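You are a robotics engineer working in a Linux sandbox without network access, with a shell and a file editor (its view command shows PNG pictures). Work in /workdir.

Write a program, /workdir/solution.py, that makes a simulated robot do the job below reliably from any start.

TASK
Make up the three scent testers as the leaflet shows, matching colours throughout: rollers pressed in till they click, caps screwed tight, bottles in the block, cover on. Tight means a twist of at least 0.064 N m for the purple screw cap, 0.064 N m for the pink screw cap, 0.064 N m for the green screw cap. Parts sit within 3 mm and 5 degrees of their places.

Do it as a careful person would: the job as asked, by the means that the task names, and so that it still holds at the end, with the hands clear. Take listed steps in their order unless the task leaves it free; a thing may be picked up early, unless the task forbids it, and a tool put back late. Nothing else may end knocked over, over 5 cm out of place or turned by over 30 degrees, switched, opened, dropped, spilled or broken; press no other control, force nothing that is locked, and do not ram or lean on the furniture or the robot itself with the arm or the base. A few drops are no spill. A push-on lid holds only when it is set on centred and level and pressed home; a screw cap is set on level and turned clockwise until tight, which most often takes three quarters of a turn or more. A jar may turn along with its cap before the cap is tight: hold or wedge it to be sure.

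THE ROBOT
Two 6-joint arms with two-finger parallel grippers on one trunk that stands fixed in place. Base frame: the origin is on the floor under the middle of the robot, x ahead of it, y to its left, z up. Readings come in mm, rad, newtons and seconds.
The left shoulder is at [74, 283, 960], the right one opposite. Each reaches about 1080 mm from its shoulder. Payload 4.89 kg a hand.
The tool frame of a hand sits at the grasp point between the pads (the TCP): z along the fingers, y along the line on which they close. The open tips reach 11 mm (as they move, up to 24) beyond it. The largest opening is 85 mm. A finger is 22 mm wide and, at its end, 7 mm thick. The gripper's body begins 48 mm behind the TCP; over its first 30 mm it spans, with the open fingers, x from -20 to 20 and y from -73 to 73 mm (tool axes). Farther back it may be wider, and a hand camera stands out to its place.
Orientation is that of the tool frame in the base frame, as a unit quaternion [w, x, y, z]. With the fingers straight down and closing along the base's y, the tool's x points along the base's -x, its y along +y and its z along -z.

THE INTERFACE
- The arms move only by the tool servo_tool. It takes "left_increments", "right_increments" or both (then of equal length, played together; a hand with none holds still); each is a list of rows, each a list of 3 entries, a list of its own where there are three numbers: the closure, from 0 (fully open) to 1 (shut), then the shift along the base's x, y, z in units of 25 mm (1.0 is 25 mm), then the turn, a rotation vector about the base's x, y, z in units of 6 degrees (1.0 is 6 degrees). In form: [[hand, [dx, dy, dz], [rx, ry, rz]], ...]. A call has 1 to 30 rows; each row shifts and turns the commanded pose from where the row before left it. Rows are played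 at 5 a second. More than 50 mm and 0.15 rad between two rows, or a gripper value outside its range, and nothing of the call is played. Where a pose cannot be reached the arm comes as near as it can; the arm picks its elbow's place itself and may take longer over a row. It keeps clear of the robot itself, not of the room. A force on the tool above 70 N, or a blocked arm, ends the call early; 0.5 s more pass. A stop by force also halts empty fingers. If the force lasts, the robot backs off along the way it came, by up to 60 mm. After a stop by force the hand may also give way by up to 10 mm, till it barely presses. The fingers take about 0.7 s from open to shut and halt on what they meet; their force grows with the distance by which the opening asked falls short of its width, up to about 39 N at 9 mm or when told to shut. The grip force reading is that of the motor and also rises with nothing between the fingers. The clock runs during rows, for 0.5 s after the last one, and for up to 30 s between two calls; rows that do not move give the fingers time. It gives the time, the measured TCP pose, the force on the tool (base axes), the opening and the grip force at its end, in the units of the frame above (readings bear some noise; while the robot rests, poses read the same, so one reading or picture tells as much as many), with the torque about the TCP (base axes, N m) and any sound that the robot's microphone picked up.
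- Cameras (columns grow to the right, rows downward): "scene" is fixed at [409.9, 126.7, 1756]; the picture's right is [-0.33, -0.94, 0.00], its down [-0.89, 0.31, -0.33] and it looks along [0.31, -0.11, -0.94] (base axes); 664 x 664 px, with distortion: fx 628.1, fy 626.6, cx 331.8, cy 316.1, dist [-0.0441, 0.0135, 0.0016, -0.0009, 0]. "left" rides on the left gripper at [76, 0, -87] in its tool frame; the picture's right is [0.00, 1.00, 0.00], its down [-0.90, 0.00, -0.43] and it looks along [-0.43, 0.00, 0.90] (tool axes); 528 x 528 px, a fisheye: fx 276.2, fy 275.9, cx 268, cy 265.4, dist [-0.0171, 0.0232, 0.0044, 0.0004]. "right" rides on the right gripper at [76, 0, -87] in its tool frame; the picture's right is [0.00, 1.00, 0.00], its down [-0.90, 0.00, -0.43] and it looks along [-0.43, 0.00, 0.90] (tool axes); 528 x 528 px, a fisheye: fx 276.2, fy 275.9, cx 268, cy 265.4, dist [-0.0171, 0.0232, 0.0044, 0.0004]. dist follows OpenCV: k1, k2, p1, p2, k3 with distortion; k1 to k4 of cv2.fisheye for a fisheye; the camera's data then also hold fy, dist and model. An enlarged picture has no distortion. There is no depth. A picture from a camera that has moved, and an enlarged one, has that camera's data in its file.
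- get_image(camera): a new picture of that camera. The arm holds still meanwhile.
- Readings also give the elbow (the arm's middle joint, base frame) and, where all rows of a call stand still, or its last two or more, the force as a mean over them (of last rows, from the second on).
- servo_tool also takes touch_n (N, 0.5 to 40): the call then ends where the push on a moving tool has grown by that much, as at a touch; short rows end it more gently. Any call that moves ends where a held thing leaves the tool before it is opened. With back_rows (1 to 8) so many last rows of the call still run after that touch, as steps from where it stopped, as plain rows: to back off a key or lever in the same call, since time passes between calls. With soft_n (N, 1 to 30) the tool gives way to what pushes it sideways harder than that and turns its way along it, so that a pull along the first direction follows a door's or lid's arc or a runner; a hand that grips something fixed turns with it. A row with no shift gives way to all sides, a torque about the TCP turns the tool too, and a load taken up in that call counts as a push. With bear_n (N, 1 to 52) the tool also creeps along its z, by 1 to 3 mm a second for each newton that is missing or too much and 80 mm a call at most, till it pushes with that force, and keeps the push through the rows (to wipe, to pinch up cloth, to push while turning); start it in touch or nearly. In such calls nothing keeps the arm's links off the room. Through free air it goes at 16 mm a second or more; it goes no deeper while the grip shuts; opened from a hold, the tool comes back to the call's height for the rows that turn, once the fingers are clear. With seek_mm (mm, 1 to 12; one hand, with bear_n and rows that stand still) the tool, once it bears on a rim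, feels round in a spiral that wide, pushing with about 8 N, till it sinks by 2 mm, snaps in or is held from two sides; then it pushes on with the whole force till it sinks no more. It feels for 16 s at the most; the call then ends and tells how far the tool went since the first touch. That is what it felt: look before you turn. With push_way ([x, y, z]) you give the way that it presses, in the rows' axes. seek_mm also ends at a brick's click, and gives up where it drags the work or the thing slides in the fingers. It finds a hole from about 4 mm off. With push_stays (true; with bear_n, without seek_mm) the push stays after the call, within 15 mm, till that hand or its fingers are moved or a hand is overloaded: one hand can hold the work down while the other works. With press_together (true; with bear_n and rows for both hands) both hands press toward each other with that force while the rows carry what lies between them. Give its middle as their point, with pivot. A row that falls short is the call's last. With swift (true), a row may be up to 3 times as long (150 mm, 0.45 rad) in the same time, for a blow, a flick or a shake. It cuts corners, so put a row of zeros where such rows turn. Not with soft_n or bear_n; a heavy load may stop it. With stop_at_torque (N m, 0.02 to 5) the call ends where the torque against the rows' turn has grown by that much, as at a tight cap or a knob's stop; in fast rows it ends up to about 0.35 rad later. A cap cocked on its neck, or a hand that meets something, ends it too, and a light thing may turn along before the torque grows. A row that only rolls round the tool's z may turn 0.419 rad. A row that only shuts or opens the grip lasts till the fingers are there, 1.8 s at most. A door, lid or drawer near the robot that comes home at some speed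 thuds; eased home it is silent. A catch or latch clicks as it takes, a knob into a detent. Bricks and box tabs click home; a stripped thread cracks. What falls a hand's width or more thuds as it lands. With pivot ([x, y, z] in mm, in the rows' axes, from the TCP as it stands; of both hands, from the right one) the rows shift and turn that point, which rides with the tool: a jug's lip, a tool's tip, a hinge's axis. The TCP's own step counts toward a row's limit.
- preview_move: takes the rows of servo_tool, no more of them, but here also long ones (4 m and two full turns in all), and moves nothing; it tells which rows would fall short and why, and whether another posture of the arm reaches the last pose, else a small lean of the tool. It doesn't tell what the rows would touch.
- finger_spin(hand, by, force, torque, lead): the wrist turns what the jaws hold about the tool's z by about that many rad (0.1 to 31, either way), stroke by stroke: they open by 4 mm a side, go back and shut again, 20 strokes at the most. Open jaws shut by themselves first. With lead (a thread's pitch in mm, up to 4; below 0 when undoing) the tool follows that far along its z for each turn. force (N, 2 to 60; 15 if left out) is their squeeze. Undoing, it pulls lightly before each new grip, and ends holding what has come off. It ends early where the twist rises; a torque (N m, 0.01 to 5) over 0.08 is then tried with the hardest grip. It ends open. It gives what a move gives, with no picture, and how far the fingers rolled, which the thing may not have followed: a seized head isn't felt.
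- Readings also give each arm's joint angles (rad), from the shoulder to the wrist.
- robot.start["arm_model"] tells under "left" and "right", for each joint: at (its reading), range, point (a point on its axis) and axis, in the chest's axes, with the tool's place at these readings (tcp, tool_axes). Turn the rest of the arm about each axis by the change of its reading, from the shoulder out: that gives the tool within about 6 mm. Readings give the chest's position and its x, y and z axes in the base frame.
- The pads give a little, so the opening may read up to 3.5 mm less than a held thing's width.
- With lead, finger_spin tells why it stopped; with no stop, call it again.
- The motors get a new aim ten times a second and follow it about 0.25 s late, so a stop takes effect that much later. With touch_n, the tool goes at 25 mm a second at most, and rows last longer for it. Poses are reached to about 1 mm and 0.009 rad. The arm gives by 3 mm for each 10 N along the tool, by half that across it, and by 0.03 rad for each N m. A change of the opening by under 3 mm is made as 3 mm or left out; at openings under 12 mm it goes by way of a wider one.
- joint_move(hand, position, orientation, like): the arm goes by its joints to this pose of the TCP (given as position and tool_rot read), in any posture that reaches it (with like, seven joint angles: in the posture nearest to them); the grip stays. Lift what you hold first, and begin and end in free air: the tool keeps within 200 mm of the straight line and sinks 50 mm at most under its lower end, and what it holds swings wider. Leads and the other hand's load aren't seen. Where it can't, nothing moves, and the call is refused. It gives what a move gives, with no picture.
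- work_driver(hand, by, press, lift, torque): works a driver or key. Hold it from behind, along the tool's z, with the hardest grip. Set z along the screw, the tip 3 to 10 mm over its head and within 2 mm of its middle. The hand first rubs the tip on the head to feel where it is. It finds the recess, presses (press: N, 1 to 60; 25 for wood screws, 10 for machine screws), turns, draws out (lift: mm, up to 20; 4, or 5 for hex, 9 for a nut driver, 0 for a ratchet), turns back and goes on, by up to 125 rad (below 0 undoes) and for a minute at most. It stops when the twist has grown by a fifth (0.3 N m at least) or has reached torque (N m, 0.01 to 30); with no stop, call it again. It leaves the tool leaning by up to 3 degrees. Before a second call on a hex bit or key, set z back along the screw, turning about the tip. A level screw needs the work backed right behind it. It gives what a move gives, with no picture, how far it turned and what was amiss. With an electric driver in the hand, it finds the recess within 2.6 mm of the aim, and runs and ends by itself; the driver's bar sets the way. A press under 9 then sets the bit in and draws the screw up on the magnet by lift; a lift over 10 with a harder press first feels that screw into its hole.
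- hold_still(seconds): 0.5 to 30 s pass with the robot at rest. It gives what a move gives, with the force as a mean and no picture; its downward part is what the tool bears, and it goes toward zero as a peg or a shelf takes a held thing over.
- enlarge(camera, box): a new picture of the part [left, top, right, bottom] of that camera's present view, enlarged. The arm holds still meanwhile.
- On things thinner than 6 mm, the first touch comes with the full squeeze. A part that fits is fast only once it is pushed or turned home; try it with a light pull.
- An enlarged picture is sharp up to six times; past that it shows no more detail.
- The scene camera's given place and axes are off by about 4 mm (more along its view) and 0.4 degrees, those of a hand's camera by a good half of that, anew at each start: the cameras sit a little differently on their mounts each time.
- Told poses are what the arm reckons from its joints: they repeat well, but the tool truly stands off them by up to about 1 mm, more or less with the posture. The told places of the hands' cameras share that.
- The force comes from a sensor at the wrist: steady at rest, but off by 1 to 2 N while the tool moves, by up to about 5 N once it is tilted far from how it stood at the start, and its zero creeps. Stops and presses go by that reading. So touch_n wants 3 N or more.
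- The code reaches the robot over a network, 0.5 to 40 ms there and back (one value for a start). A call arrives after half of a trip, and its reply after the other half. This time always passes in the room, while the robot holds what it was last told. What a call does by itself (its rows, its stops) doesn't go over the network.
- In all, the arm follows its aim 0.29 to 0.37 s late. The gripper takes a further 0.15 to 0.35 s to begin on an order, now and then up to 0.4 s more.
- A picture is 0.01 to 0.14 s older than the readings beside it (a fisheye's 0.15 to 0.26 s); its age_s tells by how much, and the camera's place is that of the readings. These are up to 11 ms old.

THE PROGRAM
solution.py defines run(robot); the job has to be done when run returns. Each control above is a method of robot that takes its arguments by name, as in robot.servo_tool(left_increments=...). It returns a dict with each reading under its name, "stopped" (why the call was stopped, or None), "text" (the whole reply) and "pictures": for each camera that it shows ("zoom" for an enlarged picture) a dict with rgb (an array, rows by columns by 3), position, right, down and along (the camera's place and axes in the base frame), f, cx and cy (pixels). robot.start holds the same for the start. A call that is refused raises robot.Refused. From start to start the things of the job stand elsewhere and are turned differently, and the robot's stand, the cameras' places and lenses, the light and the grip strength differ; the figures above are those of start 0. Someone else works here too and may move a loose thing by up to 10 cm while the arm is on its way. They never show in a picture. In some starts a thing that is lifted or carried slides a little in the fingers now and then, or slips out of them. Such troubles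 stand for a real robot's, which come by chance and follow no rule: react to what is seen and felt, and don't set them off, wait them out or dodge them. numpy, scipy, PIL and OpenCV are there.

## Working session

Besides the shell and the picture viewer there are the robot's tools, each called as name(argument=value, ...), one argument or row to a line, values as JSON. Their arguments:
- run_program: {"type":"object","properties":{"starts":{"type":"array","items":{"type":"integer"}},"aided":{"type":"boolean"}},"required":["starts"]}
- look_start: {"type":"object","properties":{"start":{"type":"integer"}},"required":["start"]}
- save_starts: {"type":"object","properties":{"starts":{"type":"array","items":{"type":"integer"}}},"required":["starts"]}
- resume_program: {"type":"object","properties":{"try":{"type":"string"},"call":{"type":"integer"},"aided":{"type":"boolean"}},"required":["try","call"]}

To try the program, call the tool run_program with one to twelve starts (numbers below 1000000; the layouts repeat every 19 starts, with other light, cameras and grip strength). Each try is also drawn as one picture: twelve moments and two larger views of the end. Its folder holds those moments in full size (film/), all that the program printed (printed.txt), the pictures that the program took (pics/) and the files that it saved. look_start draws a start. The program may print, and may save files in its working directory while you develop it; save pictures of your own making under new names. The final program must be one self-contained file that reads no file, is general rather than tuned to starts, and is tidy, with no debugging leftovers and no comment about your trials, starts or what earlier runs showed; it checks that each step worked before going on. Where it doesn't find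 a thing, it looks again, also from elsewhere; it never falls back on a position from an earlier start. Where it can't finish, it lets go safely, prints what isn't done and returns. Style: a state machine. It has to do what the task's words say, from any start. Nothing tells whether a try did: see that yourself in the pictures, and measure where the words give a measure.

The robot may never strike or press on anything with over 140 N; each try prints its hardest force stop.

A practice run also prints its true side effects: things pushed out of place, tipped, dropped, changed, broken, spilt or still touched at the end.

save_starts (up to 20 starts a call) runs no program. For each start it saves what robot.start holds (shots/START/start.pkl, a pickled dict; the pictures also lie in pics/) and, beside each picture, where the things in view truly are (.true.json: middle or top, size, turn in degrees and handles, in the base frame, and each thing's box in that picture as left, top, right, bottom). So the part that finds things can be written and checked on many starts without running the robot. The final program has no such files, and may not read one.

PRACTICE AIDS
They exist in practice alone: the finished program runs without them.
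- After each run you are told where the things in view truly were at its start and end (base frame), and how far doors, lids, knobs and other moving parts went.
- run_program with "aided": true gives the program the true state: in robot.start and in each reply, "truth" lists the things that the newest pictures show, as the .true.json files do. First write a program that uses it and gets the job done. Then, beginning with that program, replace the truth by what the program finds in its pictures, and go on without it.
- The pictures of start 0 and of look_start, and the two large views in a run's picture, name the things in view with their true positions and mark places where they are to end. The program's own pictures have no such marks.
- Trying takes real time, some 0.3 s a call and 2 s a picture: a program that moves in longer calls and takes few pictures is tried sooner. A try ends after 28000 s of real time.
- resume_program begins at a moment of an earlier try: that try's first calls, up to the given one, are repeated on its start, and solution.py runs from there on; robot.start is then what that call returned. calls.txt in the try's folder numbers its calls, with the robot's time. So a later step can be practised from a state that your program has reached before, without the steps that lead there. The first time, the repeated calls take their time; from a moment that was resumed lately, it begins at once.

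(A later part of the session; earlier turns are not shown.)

```bash
cd /workdir && wc -l src/* && cat build.sh && cat src/a_geometry.py src/b_hand.py
```

```text
  252 src/a_geometry.py
   92 src/b_hand.py
  383 src/c_vision.py
  126 src/d_arm.py
  342 src/e_planning.py
  466 src/f_job.py
 1661 total
#!/bin/sh
cd /workdir; cat src/[a-f]_*.py > solution.py
[ "$1" = final ] || cat dev/tail.py >> solution.py
python3 -c "import solution" && wc -l solution.py
"""Make up three scent testers: bottles into the block, rollers pressed in, caps screwed tight, cover on.

Lengths are in mm, angles in rad and places in the robot's base frame unless said otherwise.
A part's own frame has its origin at its foot and z upward, as the part stands when assembled.
"""
import itertools
from collections import Counter, namedtuple
from contextlib import contextmanager
from functools import cached_property, lru_cache, partial

import cv2
import numpy as np
from scipy.optimize import least_squares
from scipy.spatial.distance import cdist
from scipy.spatial.transform import Rotation

DEG = np.pi / 180
UP = np.array([0.0, 0.0, 1.0])
BENCH = 750.0                           # height of the bench top
COLOURS = ("purple", "pink", "green")   # in the order of the block's holes


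class Trouble(Exception):
    """A step did not go as it should."""


# ---------------------------------------------------------------------------------------------- geometry

def unit(v):
    return np.asarray(v, float) / max(np.linalg.norm(v), 1e-12)


def heading(angle):
    return np.array([np.cos(angle), np.sin(angle), 0.0])


def bearing(v):
    return np.arctan2(v[1], v[0])


def wrap(angle):
    return (angle + np.pi) % (2 * np.pi) - np.pi


def turn(vector):
    return cv2.Rodrigues(np.asarray(vector, float))[0]


def turn_between(start, end):
    return Rotation.from_matrix(end @ start.T).as_rotvec()


def tool(azimuth, lean=0.0):
    """Tool axes with the camera's side toward the azimuth and the fingers swung from straight down toward it."""
    x = np.cos(lean) * heading(azimuth) + np.sin(lean) * UP
    z = np.sin(lean) * heading(azimuth) - np.cos(lean) * UP
    return np.column_stack([x, heading(azimuth - np.pi / 2), z])


class Pose:
    """A place p with axes R."""

    def __init__(self, p=(0, 0, 0), R=np.eye(3)):
        self.p, self.R = np.array(p, float), R

    def __matmul__(self, other):
        return Pose(self.at(other.p), self.R @ other.R)

    def inverse(self):
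        return Pose(-self.p @ self.R, self.R.T)

    def at(self, points):
        return self.p + np.asarray(points, float) @ self.R.T

    def local(self, points):
        return (np.asarray(points, float) - self.p) @ self.R

    def moved(self, shift):
        return Pose(self.p + shift, self.R)

    def backed(self, distance):
        return self.moved(-distance * self.R[:, 2])

    def lifted_to(self, height):
        return self.moved(UP * max(height - self.p[2], 0))

    def varied(self, x):
        """Shifted by x[:3] and turned by x[3:] in its own axes."""
        return self @ Pose(x[:3], turn(x[3:]))


def upright(place, yaw=0.0, height=BENCH):
    return Pose([place[0], place[1], height], turn(yaw * UP))


def box(x, y, z):
    return np.array(list(itertools.product(x, y, z)), float)


def rings(*profile):
    """Points round the z axis for each (height, radius)."""
    angles = np.arange(0, 360, 12) * DEG
    return np.concatenate([np.column_stack([r * np.cos(angles), r * np.sin(angles), np.full(len(angles), z)])
                           for z, r in profile])


def shell(x, y, z, spacing):
    """Points over the sides and top of a box, as balls (x, y, z, radius) without size."""
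    points = box(*(np.linspace(a, b, int((b - a) / spacing) + 2) for a, b in (x, y, z)))
    outer = np.isin(points[:, 0], x) | np.isin(points[:, 1], y) | (points[:, 2] == z[1])
    return np.column_stack([points[outer], np.zeros(outer.sum())])


def beads(*spans):
    """Balls (x, y, z, radius) that fill each stretch (from, to, radius) of the z axis."""
    return np.array([[0, 0, z, r] for a, b, r in spans
                     for z in np.linspace(a + r / 2, b - r / 2, int((b - a) / r * 1.5) + 1)])


# ---------------------------------------------------------------------------------------------- the parts

BLOCK_TOP, HOLE_FLOOR, COVER_SEAT = 30.0, 8.0, 16.0                     # heights over the block's foot
MOUTH, ROLLER_SEAT, CAP_REST, CAP_HOME = 58.0, 50.0, 51.0, 46.5         # heights over a bottle's foot
HOLES, HOLE_RADIUS = (-42.0, 0.0, 42.0), 13.05                          # along the block
LEDGE = 4.0                                                             # round the block, for the cover to sit on
STRIP_Y = -18.6                                                         # the block's colour marks, beside its holes
LEAFLET_WIDTH = 330.0

# size: length, width, height; skin: convex pieces with their look ("own" is the part's colour); bulk: balls
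Shape = namedtuple("Shape", "size skin bulk")
SHAPES = {
    "bottle": Shape((25, 25, 58),
                    [("glass", rings((0, 12), (6, 12.5))), ("own", rings((6, 12.6), (38, 12.6))),
                     ("glass", rings((38, 12.5), (41, 12.5), (46, 8.3))), ("glass", rings((46, 8.3), (58, 8.3)))],
                    beads((0, 40, 12.5), (44, 56, 8.3))),
    "roller": Shape((15, 15, 23.4),
                    [("pale", rings((0, 4.8), (1, 5.5), (8, 5.5))), ("own", rings((8, 7.5), (18, 6.7), (19.5, 5.4))),
                     (None, rings((19.5, 4.7), (21.8, 3.7), (23.4, 1)))],
                    beads((0, 8, 5.5), (8, 20, 7.5))),
    "cap": Shape((23, 23, 31), [("own", rings((0, 11.5), (29.7, 11.5), (31, 10.2)))], beads((2, 29, 11.7))),
    "block": Shape((144, 54, 30),
                   [(colour, box((x - 16, x + 16), (STRIP_Y - 3, STRIP_Y + 3), (BLOCK_TOP,)))
                    for colour, x in zip(COLOURS, HOLES)],
                   np.vstack([shell((-72, 72), (-27, 27), (4, 16), 12), shell((-68, 68), (-23, 23), (22, 30), 9)])),
    "cover": Shape((144, 54, 78), [], shell((-72, 72), (-27, 27), (0, 78), 12)),
    "rack": Shape((125, 44, 13), [], shell((-62.5, 62.5), (-22, 22), (5, 13), 9)),
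}
SUNK = {"bottle": BLOCK_TOP - HOLE_FLOOR, "roller": MOUTH - ROLLER_SEAT}   # how much of a seated part is out of sight

# low: how far over the part's foot the fingers end; width: gripped; opening: to go round it;
# lean: of the tool against the part's axis, in degrees; endwise: whether the fingers close along that axis
Grip = namedtuple("Grip", "low width opening lean endwise", defaults=[False])
# those that take a standing and a lying part to its seat; those that only lay down a lying or an upturned one anew
Grips = namedtuple("Grips", "standing lying makeshift upturned", defaults=[(), (), ()])


def grips(low, width, opening, leans, endwise=False):
    return tuple(Grip(low, width, opening, lean, endwise) for lean in leans)


TOP_GRIP, BODY_GRIP = Grip(CAP_HOME + 19, 22.4, 31, 0), Grip(8, 24.8, 50, 78)   # on a tester's cap and on its bottle
BY_THE_LABEL = grips(14, 24.8, 34, (90, -90, 62, -62, 120, -120))
ENDWISE = (90, -90, 116, -116, 64, -64)
GRIPS = {
    "bottle": Grips(grips(46, 16.3, 30, (0, 15, 30)), grips(46, 16.3, 30, (76, 62, 50)),
                    BY_THE_LABEL + grips(46, 16.3, 30, (90, -90))),
    "tester": Grips((TOP_GRIP,), grips(*TOP_GRIP[:3], (76, 62, 50)), BY_THE_LABEL + grips(*TOP_GRIP[:3], (90, -90))),
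    "roller": Grips(grips(7.5, 13.9, 22, (0,)), grips(7.5, 13.9, 22, (84, 78, 74)),
                    grips(7.5, 13.9, 22, (94, -94, 106, -106, -82, 124, -124)) + grips(0, 13.9, 22, (62, -62))
                    + grips(11.7, 23, 31, ENDWISE, True),
                    grips(7.5, 13.9, 22, (140, 128))),
    "cap": Grips(grips(5, 22.4, 31, (0, 20)), grips(5, 22.4, 31, (72, 60, 48)),
                 grips(5, 22.4, 31, (90, -90, 112, -112, -68, 130, -130, -50)) + grips(15.5, 30.7, 39, ENDWISE, True),
                 grips(5, 22.4, 31, (140, 128))),
    "cover": Grips(grips(58, 54, 74, (0, 12, -12, 22, -22))),
    "block": Grips(grips(20, 46, 56, (0, 12, -12, 22, -22))),
    "rack": Grips(grips(3, 44, 56, (0, 12, -12))),
}


class Thing:
    """A part that rests on the bench or rides on a base (another part or a hand); its pose is None while unknown."""

    def __init__(self, kind, colour=None):
        self.kind, self.colour, self.shape, self.grips = kind, colour, SHAPES[kind], GRIPS[kind]
        self.base, self.offset, self.riders = None, None, []

    def __str__(self):
        return f"{self.colour} {self.kind}" if self.colour else self.kind

    @property
    def pose(self):
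        return self.offset if self.base is None else self.base.pose and self.base.pose @ self.offset

    @property
    def middle(self):
        return self.pose.at(UP * self.shape.size[2] / 2)

    @property
    def lying(self):
        return abs(self.pose.R[2, 2]) < 0.5

    def put(self, pose, base=None):
        if self.base:
            self.base.riders.remove(self)
        if base:
            base.riders.append(self)
        self.base, self.offset = base, base.pose.inverse() @ pose if base else pose

    def group(self):
        return [self] + [part for rider in self.riders for part in rider.group()]

    def corners(self):
        x, y, z = self.shape.size
        return self.pose.at(box((-x / 2, x / 2), (-y / 2, y / 2), (0, z)))

    def pieces(self):
        seated = isinstance(self.base, Thing)
        if seated and self.kind == "roller" and len(self.base.riders) > 1:
            return []
        floor, pose = [-np.inf, -np.inf, SUNK.get(self.kind, 0) * seated], self.pose
        return [(self.colour if look == "own" else look, pose.at(np.maximum(points, floor)))
                for look, points in self.shape.skin]

    def balls(self):
        return np.column_stack([self.pose.at(self.shape.bulk[:, :3]), self.shape.bulk[:, 3]])


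def lying_pose(kind, place, yaw):
    """A round part on its side with its middle over the place and its top end toward the yaw."""
    width, _, length = SHAPES[kind].size
    axes = turn(yaw * UP) @ turn([0, (94 if kind == "roller" else 90) * DEG, 0])
    return Pose([place[0], place[1], BENCH + width / 2 - 0.3 * (kind == "roller")], axes).backed(length / 2)


def resting_poses(kind, place):
    """The ways in which a round part may rest at a place: a list of the usual poses and one of the others."""
    lying, standing = [lying_pose(kind, place, yaw) for yaw in np.arange(0, 360, 30) * DEG], [upright(place)]
    if kind == "bottle":   # its label or its cap may be at the place
        return standing, [pose.moved(along * pose.R[:, 2]) for pose in lying for along in (7, -33)]
    return lying, standing


@contextmanager
def in_thought(things):
    """Lets things be moved about for a while and then puts them back as they were."""
    before = [(thing.base, thing.offset, list(thing.riders)) for thing in things]
    try:
        yield
    finally:
        for thing, state in zip(things, before):
            thing.base, thing.offset, thing.riders = state


# ---------------------------------------------------------------------------------------------- the robot's build

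SIDES = {"left": 1, "right": -1}
CAMERA = Pose([75.7, 0, -87.3], np.array([[0, -0.9029, -0.4299], [1, 0, 0], [0, -0.4299, 0.9029]]))
FISHEYE_F, FISHEYE_CENTRE, FISHEYE_SIZE = 276.0, np.array([266.0, 265.0]), 528
OPEN = 85.0
REACH = 807.0           # from the shoulder to the wrist, with the elbow still a little bent
ROLL_LIMIT = 3.02
SLANT_LIMITS = -0.985, 0.85   # across the arm's plane: outward the wrist gets flat, inward the hand meets the forearm

Posture = namedtuple("Posture", "slack out roll slant joints")


def tip_reach(width):
    """How far the fingertips stand beyond the TCP at this opening."""
    return np.sqrt(57.15 ** 2 - (width / 2 - 5.9) ** 2) - 32.85


def finger_boxes(width):
    """Lower and upper corners, in tool axes, of the boxes that make up the finger on the +y side."""
    y, tip = width / 2, tip_reach(width)
    return np.array([[[-11, y, tip - 38], [11, y + 7, tip]],
                     [[-8, y, tip - 38], [8, y + 14, tip - 7]],
                     [[-20, y + 2, -42], [20, min(y + 38, 73), tip - 38]],
                     [[-20, 14, -100], [20, 67 + width / 14, -42]]])


@lru_cache(maxsize=None)
def hand_boxes(width):
    """The boxes of the whole hand: both fingers from their tips back, then palm, body, camera and plug."""
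    finger = finger_boxes(width)
    body = [[[-20, -14, -75], [20, 14, -48]], [[-36, -36, -100], [36, 36, -75]],
            [[38, -16, -127], [101, 16, -85]], [[-55, -20, -124], [-30, 20, -84]]]
    return np.concatenate([np.stack([finger, np.sort(finger * [1, -1, 1], axis=1)], 1).reshape(-1, 2, 3), body])


@lru_cache(maxsize=None)
def hand_corners(width):
    return np.array([box(*limits.T) for limits in hand_boxes(width)])


def in_sight(pose, width, load, points):
    """Which points the camera of a hand at this pose sees past the fingers and their load (balls in tool axes)."""
    rays = pose.local(points) - CAMERA.p
    bulk = [(load[:, :3] - load[:, 3:]).min(0, initial=0), (load[:, :3] + load[:, 3:]).max(0, initial=0)]
    crossings = (np.array([*hand_boxes(int(width))[:9], bulk]) - CAMERA.p) / (rays[:, None, None] + 1e-9)
    hidden = (np.maximum(crossings.min(2).max(2), 0) < np.minimum(crossings.max(2).min(2), 1)).any(1)
    return ~hidden & (rays @ CAMERA.R[:, 2] > np.cos(0.8) * np.linalg.norm(rays, axis=1))


def posture(side, pose):
    """The arm at a tool pose: reach to spare and its direction, wrist roll, the tool's slant, joint places."""
    shoulder = np.array([60, 420 * side, 960.0])
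    z = pose.R[:, 2]
    wrist = pose.p - 242 * z
    span = wrist - shoulder
    out = heading(bearing(span) + side * np.arcsin(min(134 / np.hypot(span[0], span[1]), 1)))
    link = unit((z @ out) * UP - z[2] * out)
    knuckle = wrist - 100 * link
    r, h = (knuckle - shoulder) @ out, knuckle[2] - shoulder[2]
    rise = np.arctan2(h, r) + np.arccos(min((r * r + h * h + 425 ** 2 - 392 ** 2) / (850 * np.hypot(r, h)), 1))
    elbow = shoulder + 425 * (np.cos(rise) * out + np.sin(rise) * UP)
    joints = [pose.p - 125 * z, wrist - 15 * z, knuckle - 15 * link, shoulder + r * out + h * UP, elbow]
    return Posture(np.sqrt(REACH ** 2 - h * h) - r, out, np.arctan2(link @ pose.R[:, 1], -link @ pose.R[:, 0]),
                   side * (z[1] * out[0] - z[0] * out[1]), np.array(joints))


def link_balls(joints):
    """Balls that cover the arm from behind the gripper to the elbow."""
    return np.vstack([np.linspace([*a, radii[0]], [*b, radii[1]], count) for a, b, count, radii
                      in zip(joints, joints[1:], (4, 4, 4, 10), ((42, 46), (50, 58), (58, 78), (62, 56)))])


def coordinates(side, pose):
    """Place, azimuth, slant and lean of a tool pose, with the azimuth counted along the wrist's range."""
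    angles = Rotation.from_matrix(pose.R @ tool(0).T).as_euler("ZXY")
    near = np.pi - posture(side, pose).roll
    return np.array([*pose.p, near + wrap(angles[0] - near), *angles[1:]])


def within_reach(side, numbers):
    """The tool pose with these coordinates, drawn in and turned back as far as the arm's length and wrist ask."""
    def pose(azimuth):
        return Pose(numbers[:3], Rotation.from_euler("ZXY", [azimuth, *numbers[4:]]).as_matrix() @ tool(0))

    out = bearing(posture(side, pose(numbers[3])).out)
    dead = np.arctan2(np.tan(np.pi - ROLL_LIMIT + 0.03), np.cos(numbers[5]))
    turned = pose(np.clip(numbers[3], out + dead, out + 2 * np.pi - dead))
    arm = posture(side, turned)
    return turned.moved(arm.out * min(arm.slack + 2, 0))
```

```bash
cd /workdir && cat src/c_vision.py
```

```text
# ---------------------------------------------------------------------------------------------- seeing

HOLLOW = 0.1        # log contrast from which the end of a cap counts as open
COVER_BEVEL = 0.7   # how far inside its sides the cover's top is seen to end


def ramp(*values):
    """+1 where all the values are well over zero, -1 where one is well under."""
    return np.clip(np.minimum.reduce(values), -1, 1).astype(np.float32)


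class View:
    """An enlarged (distortion-free) picture, with the pose of its camera."""

    def __init__(self, picture, camera):
        self.rgb, self.f, self.camera = picture["rgb"], picture["f"], camera
        self.centre = np.array([picture["cx"], picture["cy"]])
        self.clear = np.ones(self.rgb.shape[:2], np.uint8)

    def project(self, points):
        v = self.camera.local(points)
        return self.centre + self.f * v[..., :2] / np.maximum(v[..., 2:], 1)

    def on_level(self, pixel, height):
        ray = self.camera.R @ np.append(pixel - self.centre, self.f)
        return self.camera.p + ray * (height - self.camera.p[2]) / min(ray[2], -1e-6)

    def shows(self, point):
        u, v = self.project(point).astype(int)
        return 0 <= v < self.clear.shape[0] and 0 <= u < self.clear.shape[1] and bool(self.clear[v, u])

    def sample(self, image, points):
        """An image's values at rows and columns of points."""
        return cv2.remap(image, np.float32(self.project(points)), None, cv2.INTER_LINEAR)

    def hide(self, points):
        """Disregard what lies behind the convex body with these corners."""
        outline = cv2.convexHull(self.project(points).astype(np.int32))
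        cv2.fillConvexPoly(self.clear, outline, 0)
        cv2.polylines(self.clear, [outline], True, 0, 5)

    def flatten(self, image, frame, half, step):
        """The image as it would lie in the xy plane of a frame, out to half each way; rows follow y."""
        corners = np.array([[-1, -1], [1, -1], [1, 1], [-1, 1]], np.float32)
        pixels = self.project(frame.at(np.column_stack([corners * 40, np.zeros(4)]))).astype(np.float32)
        warp = cv2.getPerspectiveTransform((corners * 40 + half) / np.float32(step), pixels)
        return cv2.warpPerspective(image, warp, (int(2 * half / step),) * 2,
                                   flags=cv2.INTER_LINEAR | cv2.WARP_INVERSE_MAP, borderMode=cv2.BORDER_REPLICATE)

    @cached_property
    def tones(self):
        """Log ratios of red to green and of green to blue, and log brightness."""
        red, green, blue = cv2.split(np.log(cv2.GaussianBlur(self.rgb.astype(np.float32), (0, 0), 0.9) + 8))
        return red - green - 0.02, green - blue - 0.04, (red + green + blue) / 3

    @cached_property
    def warmth(self):
        """Log saturation toward the bench's own hue, which the clear cover lowers."""
        a, b, _ = self.tones
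        return np.log(np.maximum(a + 0.6 * b, 0) + 0.08)

    @cached_property
    def looks(self):
        """For each look, a map from -1 (surely not) to +1 (surely so)."""
        a, b, light = self.tones
        bench = (a > 0.08) & (b > 0.3 * a) & (b < 1.2 * a) & (light > 4)
        usual_warmth, usual_light = ((np.median(self.warmth[bench]), np.median(light[bench]))
                                     if bench.mean() > 0.03 else (-0.6, 4.9))
        shaded = np.minimum((usual_light - 0.8 - light) / 0.2, 0.5)   # lit by the red bench alone, colours look redder
        green = (0.8 * np.maximum(shaded, 0) * np.clip(b - 0.2, 0, 0.5) - a - 0.14) / 0.08
        violet, blue = (0.2 * a - b - 0.07) / 0.06, (-b - 0.55 * a - 0.1) / 0.04
        plain = np.minimum(-green, -violet)
        maps = {"green": ramp(green, b / 0.05),
                "purple": ramp(violet, np.maximum(blue, shaded), (a + 0.02) / 0.05),
                "pink": ramp(violet, -blue, (a - 0.08) / 0.05),
                "wood": ramp((b - 1.25 * a - 0.04) / 0.05, (b - 0.16) / 0.05, plain, (a + 0.03) / 0.04),
                "pale": ramp((usual_warmth - 0.62 - self.warmth) / 0.3, plain, (light - usual_light + 1) / 0.2),
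                "glass": 0.5 * ramp(np.maximum((usual_light - 0.7 - light) / 0.2, (b - 0.42) / 0.08), plain),
                "bench": ramp((a - 0.06) / 0.04, (1.3 * a - b) / 0.04, plain)}
        return {look: value * self.clear for look, value in maps.items()}

    def blobs(self, colour, least):
        """Centres of the patches of a colour with at least that many pixels."""
        mask = cv2.morphologyEx(np.uint8(self.looks[colour] > 0.3), cv2.MORPH_OPEN, np.ones((3, 3), np.uint8))
        _, _, stats, centres = cv2.connectedComponentsWithStats(mask)
        return centres[1:][stats[1:, cv2.CC_STAT_AREA] >= least]

    def paint(self, pieces):
        """Lay convex pieces over the picture, the first on top; gives for each look [agreement, pixels]."""
        free, sums = self.clear.copy(), {}
        for look, points in pieces:
            pixels = self.project(points)
            left, top = np.maximum(pixels.min(0), 0).astype(int)
            right, bottom = np.minimum(pixels.max(0) + 2, free.shape[::-1]).astype(int)
            if right <= left or bottom <= top:
                continue
            window = free[top:bottom, left:right]
            mask = np.zeros_like(window)
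            cv2.fillConvexPoly(mask, cv2.convexHull(np.int32((pixels - (left, top)) * 16)), 1, shift=4)
            mask &= window
            window -= mask
            if look:
                count = cv2.countNonZero(mask)
                mean = cv2.mean(self.looks[look][top:bottom, left:right], mask)[0]
                sums[look] = sums.get(look, 0) + np.array([mean * count, count])
        return sums

    def in_order(self, pieces):
        """Pieces from near to far, with those that lie flat on a surface last."""
        return sorted(pieces, key=lambda piece: (np.ptp(piece[1][:, 2]) < 0.01,
                                                 np.linalg.norm(piece[1].mean(0) - self.camera.p)))

    def agreement(self, things, company=()):
        """For each look of the things, how well it is seen (-1 to 1), if their company leaves enough of it in sight."""
        pieces = [(look if part in things else None, points) for part in {*things, *company} for look, points in part.pieces()]
        pixel = np.linalg.norm(things[0].middle - self.camera.p) / self.f
        return {look: total / count for look, (total, count) in self.paint(self.in_order(pieces)).items()
                if count * pixel ** 2 > 25}

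    def fit(self, pieces, frame, steps, finest):
        """Vary the pieces in the axes of a frame, by steps that shrink, till they explain the picture best.

        Gives the six numbers of the change, and the agreement summed in square mm."""
        local = [(look, frame.local(points)) for look, points in self.in_order(pieces)]

        def judge(x):
            varied = frame.varied(x)
            return sum(total for total, _ in self.paint([(look, varied.at(points)) for look, points in local]).values())

        x, scale = np.zeros(6), 1.0
        best = judge(x)
        while scale >= finest:
            before = best
            for axis, sign in itertools.product(np.flatnonzero(steps), (1, -1)):
                for _ in range(3):
                    trial = x + np.eye(6)[axis] * sign * scale * steps[axis]
                    score = judge(trial)
                    if score <= best:
                        break
                    x, best = trial, score
            if best - before < 0.002 * abs(best) + 1:
                scale /= 2
        return x, best * (self.camera.local(frame.p)[2] / self.f) ** 2


def fit_edges(model, spread, reaches):
    """Find the six numbers x that lay straight edges on rising slopes of the pictures.

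    model(x) lists (image, pixels on the edges, pixels further along them, pixels beside them on the high side).
    Gives x and the share of the points that have a slope right under them."""
    x = np.zeros(6)
    for reach in reaches:
        found, offsets = [], np.arange(-reach, reach + 0.1, 0.5)
        for image, on, further, beside in model(x):
            normal = (further - on)[:, ::-1] * [1, -1]
            normal *= (np.sign(np.sum((beside - on) * normal, 1)) / np.linalg.norm(normal, axis=1))[:, None]
            track = np.float32(on[:, None] + offsets[:, None] * normal[:, None])
            profile = cv2.remap(image, track, None, cv2.INTER_LINEAR, borderMode=cv2.BORDER_REPLICATE)
            slope = cv2.GaussianBlur(np.gradient(profile, axis=1), (13, 5), 2, sigmaY=1)
            weight = np.maximum(slope - 0.7 * slope.max(1, keepdims=True), 0)
            weight *= abs(offsets - offsets[slope.argmax(1), None]) < 4
            seen = weight.sum(1) > 0
            found.append((on + (weight @ offsets / (weight.sum(1) + 1e-9))[:, None] * normal, normal, seen))

        def misses(x):
            return np.concatenate([np.sum((part[1] - edge) * normal, 1)[seen]
                                   for part, (edge, normal, seen) in zip(model(x), found)])

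        x = least_squares(lambda x: np.append(misses(x) * 5 / reach, x / spread), x, loss="soft_l1", x_scale=spread).x
    return x, np.sum(abs(misses(x)) < 2) / sum(len(seen) for _, _, seen in found)


def edge_points(*edges):
    """Points on straight edges (from, to, outward, count), further along them, and beside them."""
    on = np.concatenate([np.linspace(a, b, n) for a, b, _, n in edges])
    along = np.concatenate([[unit(np.subtract(b, a))] * n for a, b, _, n in edges])
    return np.array([on, on + along, on + np.concatenate([[out] * n for _, _, out, n in edges])])


def camera_mount(pictures):
    """The camera's true pose on the hand, from pictures of the open finger on the -y and on the +y side."""
    outline = edge_points(((9.5, 44, 9.85), (9.5, 47.8, 9.85), (0, 0, 1), 8),
                          ((-6, 42.66, 11), (6, 42.66, 11), (0, -1, 0), 14),
                          ((-11, 42.71, 4), (-11, 42.71, -22), (0, -1, 0), 24),
                          ((11, 49.27, 6.5), (11, 49.27, 3), (0, 1, 0), 6))
    reds = [np.float32(picture["rgb"][..., 0]) for picture in pictures]

    def model(x):
        return [(red, *View(picture, CAMERA.varied(x)).project(outline * [1, side, 1]))
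                for red, picture, side in zip(reds, pictures, (-1, 1))]

    x, share = fit_edges(model, np.array([3, 3, 3, 0.005, 0.005, 0.005]), (60, 25, 10, 5))
    return CAMERA.varied(x), share


def find_rectangle(view, image, kind, near, half, allowed):
    """Search round a place for the top face of a box that is lower in the image than its surroundings.

    Gives the box's pose and the contrast along its outline, from 0 to 1."""
    length, width, height = SHAPES[kind].size
    step, best = 2.0, (0.0, None)
    grid = np.stack(np.meshgrid(*[np.arange(int(2 * half / step)) * step - half] * 2, 0), -1)[:, :, 0]
    for yaw in np.arange(0, 180, 3) * DEG:
        frame = upright(near, yaw, BENCH + height)
        flat, score = view.flatten(image, frame, half, step), 0
        for axis, across, run in ((0, width, (int(length / step) | 1, 1)), (1, length, (1, int(width / step) | 1))):
            rise = cv2.blur(np.clip((np.roll(flat, -2, axis) - np.roll(flat, 2, axis)) / 0.3, -1, 1), run)
            shift = int(across / 2 / step)
            score = score + (np.roll(rise, -shift, axis) - np.roll(rise, shift, axis)) * (0.3, 0.2)[axis]
        score *= allowed(frame.at(grid))
        peak = np.unravel_index(score.argmax(), score.shape)
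        if score[peak] > best[0]:
            best = score[peak], upright(frame.at(grid[peak]), yaw)
    return best[1], best[0]


def trace_cover(view, pose, spread):
    """The cover's pose refined from the long sides and the near end of its top; None unless all three are found."""
    x, y, z = np.array(SHAPES["cover"].size) / (2, 2, 1) - (0, COVER_BEVEL, 0)
    end = np.sign(pose.local(view.camera.p)[0])
    edges = [edge_points(((-x + 3, s * y, z), (x - 3, s * y, z), (0, s, 0), 40)) for s in (-1, 1)]
    edges.append(edge_points(((end * x, -y + 3, z), (end * x, y - 3, z), (end, 0, 0), 30)))
    edges = [edge[:, [view.shows(point) for point in pose.at(edge[0])]] for edge in edges]
    if min(edge.shape[1] for edge in edges) < 6:
        return None
    scale = view.f / np.linalg.norm(pose.at([0, 0, z]) - view.camera.p)
    change, _ = fit_edges(lambda v: [(view.warmth, *view.project(pose.varied(v).at(np.hstack(edges))))],
                          np.maximum(spread, 1e-5), [max(mm * scale, 4) for mm in (7, 3, 1.2)])
    pose = pose.varied(change)
    sides = [view.sample(view.warmth, pose.at([on + 1.5 * (out - on), on - 1.5 * (out - on)])) for on, _, out in edges]
    return pose if all(np.median(outside - inside) > 0.3 for outside, inside in sides) else None


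def block_outline(eye):
    """The edges at which the bright wood of the block's top ends, as seen from a place in its frame; see edge_points."""
    edges = []
    for axis, sign in itertools.product((0, 1), (-1, 1)):
        out, along = sign * np.eye(3)[axis], np.eye(3)[1 - axis]
        half, run = np.array(SHAPES["block"].size)[[axis, 1 - axis]] / 2 - LEDGE
        slant, middle = (eye @ out - half) / (eye[2] - BLOCK_TOP), half * out + BLOCK_TOP * UP
        if not -LEDGE / (BLOCK_TOP - COVER_SEAT) < slant < 0.1:   # else the ledge, just as bright, adjoins
            edges.append((middle - (run - 2) * along, middle + (run - 2) * along, -out, int(run)))
    for x in HOLES:
        edges.append(((x - 14, STRIP_Y + 3, BLOCK_TOP), (x + 14, STRIP_Y + 3, BLOCK_TOP), (0, 1, 0), 14))
        edges += [((x + 16 * s, STRIP_Y - 2, BLOCK_TOP), (x + 16 * s, STRIP_Y + 2, BLOCK_TOP), (s, 0, 0), 6) for s in (-1, 1)]
        for angle in np.arange(0, 360, 10) * DEG:
            rim = [x, 0, BLOCK_TOP] + HOLE_RADIUS * heading(angle)
            edges.append((rim, rim + heading(angle + np.pi / 2), heading(angle), 1))
    return edge_points(*edges)


def trace_block(view, block):
    """Put the block exactly in place, by its colours and then by its edges; tells whether it was seen near its place."""
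    with in_thought([block]):
        settle(view, block, 0.06)
        rough, shares = block.pose, list(view.agreement(block.group()).values())
        for _, points in pieces_of(block)[len(COLOURS):]:
            view.hide(points)
    if len(shares) < 2 or np.mean(shares) < 0.2:
        return False
    outline = block_outline(rough.local(view.camera.p))
    outline = outline[:, [view.shows(point) for point in rough.at(outline[2])]]
    if outline.shape[1] >= 40:
        green, scale = np.float32(view.rgb[..., 1]), view.f / np.linalg.norm(rough.p - view.camera.p)
        change, share = fit_edges(lambda x: [(green, *view.project(rough.varied(x).at(outline)))],
                                  np.array([1, 1, 0.25, 0.0005, 0.0005, 0.02]), [max(mm * scale, 3) for mm in (2.2, 1.1)])
        if share > 0.6:
            block.put(rough.varied(change))
            return True
    if np.mean(shares) > 0.45:
        block.put(rough)
    return np.mean(shares) > 0.45


def pieces_of(thing):
    return [piece for part in thing.group() for piece in part.pieces()]


def settle(view, thing, finest=0.03):
    """Slide and turn a thing on the bench till it fits the picture; gives the agreement in square mm."""
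    frame = upright(thing.middle, bearing(thing.pose.R[:, 2 if thing.lying else 0]), thing.middle[2])
    yaw_step = 0.03 if thing.kind == "block" else 0.2 * thing.lying
    change, area = view.fit(pieces_of(thing), frame, (3, 3, 0, 0, 0, yaw_step), finest)
    thing.put(frame.varied(change) @ frame.inverse() @ thing.pose)
    return area


def is_seen(view, thing, expected):
    """Whether the picture bears out a round part; its glass will do for a bottle that was expected there."""
    shares = view.agreement(thing.group())
    if expected and shares.get("glass", 0) > 0.08 and shares.get(thing.colour, 0) > -0.6:
        return True
    if thing.kind == "bottle" and unit(view.camera.p - thing.middle) @ thing.pose.R[:, 2] > np.cos(13 * DEG):
        return False   # too little of its label shows from straight above
    return (shares.get(thing.colour, -1) > (0 if expected else 0.25 if thing.kind == "bottle" else 0.35)
            and shares.get("pale", 1) > -0.4 and shares.get("glass", 1) > 0)


def identify(view, things, place, tumbled, expected=False):
    """Put that one of some round parts in place which explains the picture near a place best, and give it; or None.

    Bottles are taken to stand and other parts to lie, unless they may have tumbled."""
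    def rough(thing, pose):
        thing.put(pose)
        return view.fit(pieces_of(thing), pose, np.zeros(6), 2)[1]

    best = 0, None, None
    for thing in things:
        with in_thought([thing]):
            starts = [thing.pose] * expected
            for poses in resting_poses(thing.kind, place)[:1 + tumbled]:
                starts += sorted(poses, key=partial(rough, thing))[-1 - len(poses) // 8:]
            for pose in starts:
                thing.put(pose)
                start, area = thing.middle, settle(view, thing, 0.12)
                if area > best[0] and np.linalg.norm(thing.middle - start) < 16 and is_seen(view, thing, expected):
                    best = area, thing, thing.pose
    _, thing, pose = best
    if thing:
        thing.put(pose)
        settle(view, thing)
    return thing


def block_guesses(view):
    """Poses of the block that suit a purple and a green patch, as its marks or as the parts in its outer holes."""
    for (height, aside), purple, green in itertools.product(((BLOCK_TOP, -STRIP_Y), (40, 0), (75, 0)),
                                                            view.blobs("purple", 10), view.blobs("green", 10)):
        ends = np.array([view.on_level(pixel, BENCH + height) for pixel in (purple, green)])
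        if abs(np.linalg.norm(ends[1] - ends[0]) - np.ptp(HOLES)) < 12:
            yield upright(ends.mean(0), bearing(ends[1] - ends[0])) @ Pose([0, aside, 0])


def end_contrast(view, cap):
    """Which end of a cap faces the camera (0 foot, 1 top) and how much its rim differs from what lies within; or None."""
    facing = unit(view.camera.p - cap.middle) @ cap.pose.R[:, 2]
    if abs(facing) < 0.33:
        return None
    end, shifts = int(facing > 0), box(*[np.linspace(-1.2, 1.2, 7)] * 2, (0,))[:, None]
    rim, within = (view.sample(view.tones[2], cap.pose.at(rings((end * cap.shape.size[2], radius)) + shifts))
                   for radius in (9.6, 7.5))
    return end, abs(rim - within).mean(1).min()


def turn_over(cap):
    """Swap the two ends of a cap."""
    middle = Pose(cap.middle, cap.pose.R @ turn([np.pi, 0, 0]))
    cap.put(middle.backed(cap.shape.size[2] / 2))


def orient_cap(view, cap):
    """Turn a cap end for end if the picture shows its opening at the top end, or none at the foot."""
    facing = end_contrast(view, cap)
    if facing and facing[0] == (facing[1] > HOLLOW):
        turn_over(cap)


def find_limits(views):
    """The x of the bench's near edge and the pose of the leaflet's foot, a long pale edge; or None."""
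    step, half = 3.0, 600
    places = np.arange(int(2 * half / step)) * step - half

    def mosaic(images, frame):
        weights = [view.flatten(np.float32(np.pad(view.clear[1:-1, 1:-1], 1)), frame, half, step) for view in views]
        total = sum(view.flatten(image, frame, half, step) * w for view, image, w in zip(views, images, weights))
        return np.where(sum(weights) > 0.5, total, np.nan) / (sum(weights) + 1e-6)

    frame = upright((850, 0))
    bench = np.nan_to_num(mosaic([view.looks["bench"] for view in views], frame))[abs(places) < 350]
    edge = frame.p[0] + places[np.cumsum(np.median(bench, 0))[places < 100].argmin()]
    lines = []
    for yaw in np.arange(-12, 13) * DEG:
        frame = upright((edge + 300, 0), yaw)
        flat = mosaic([view.warmth for view in views], frame)
        fall = np.clip(np.nan_to_num(np.roll(flat, 2, 1) - np.roll(flat, -2, 1)) / 0.8, -1, 1)
        line = cv2.blur(fall, (1, int(LEAFLET_WIDTH / step))) * (abs(places) < 180)
        merit = line - 0.002 * places - 0.002 * np.maximum(abs(places) - 150, 0)[:, None] - (line < 0.5)
        row, column = np.unravel_index(merit.argmax(), line.shape)
        lines.append((merit[row, column], line[row, column], upright(frame.at([places[column], places[row], 0]), yaw)))
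    _, contrast, foot = max(lines, key=lambda line: line[0])
    return (edge, foot) if contrast >= 0.5 else None
```

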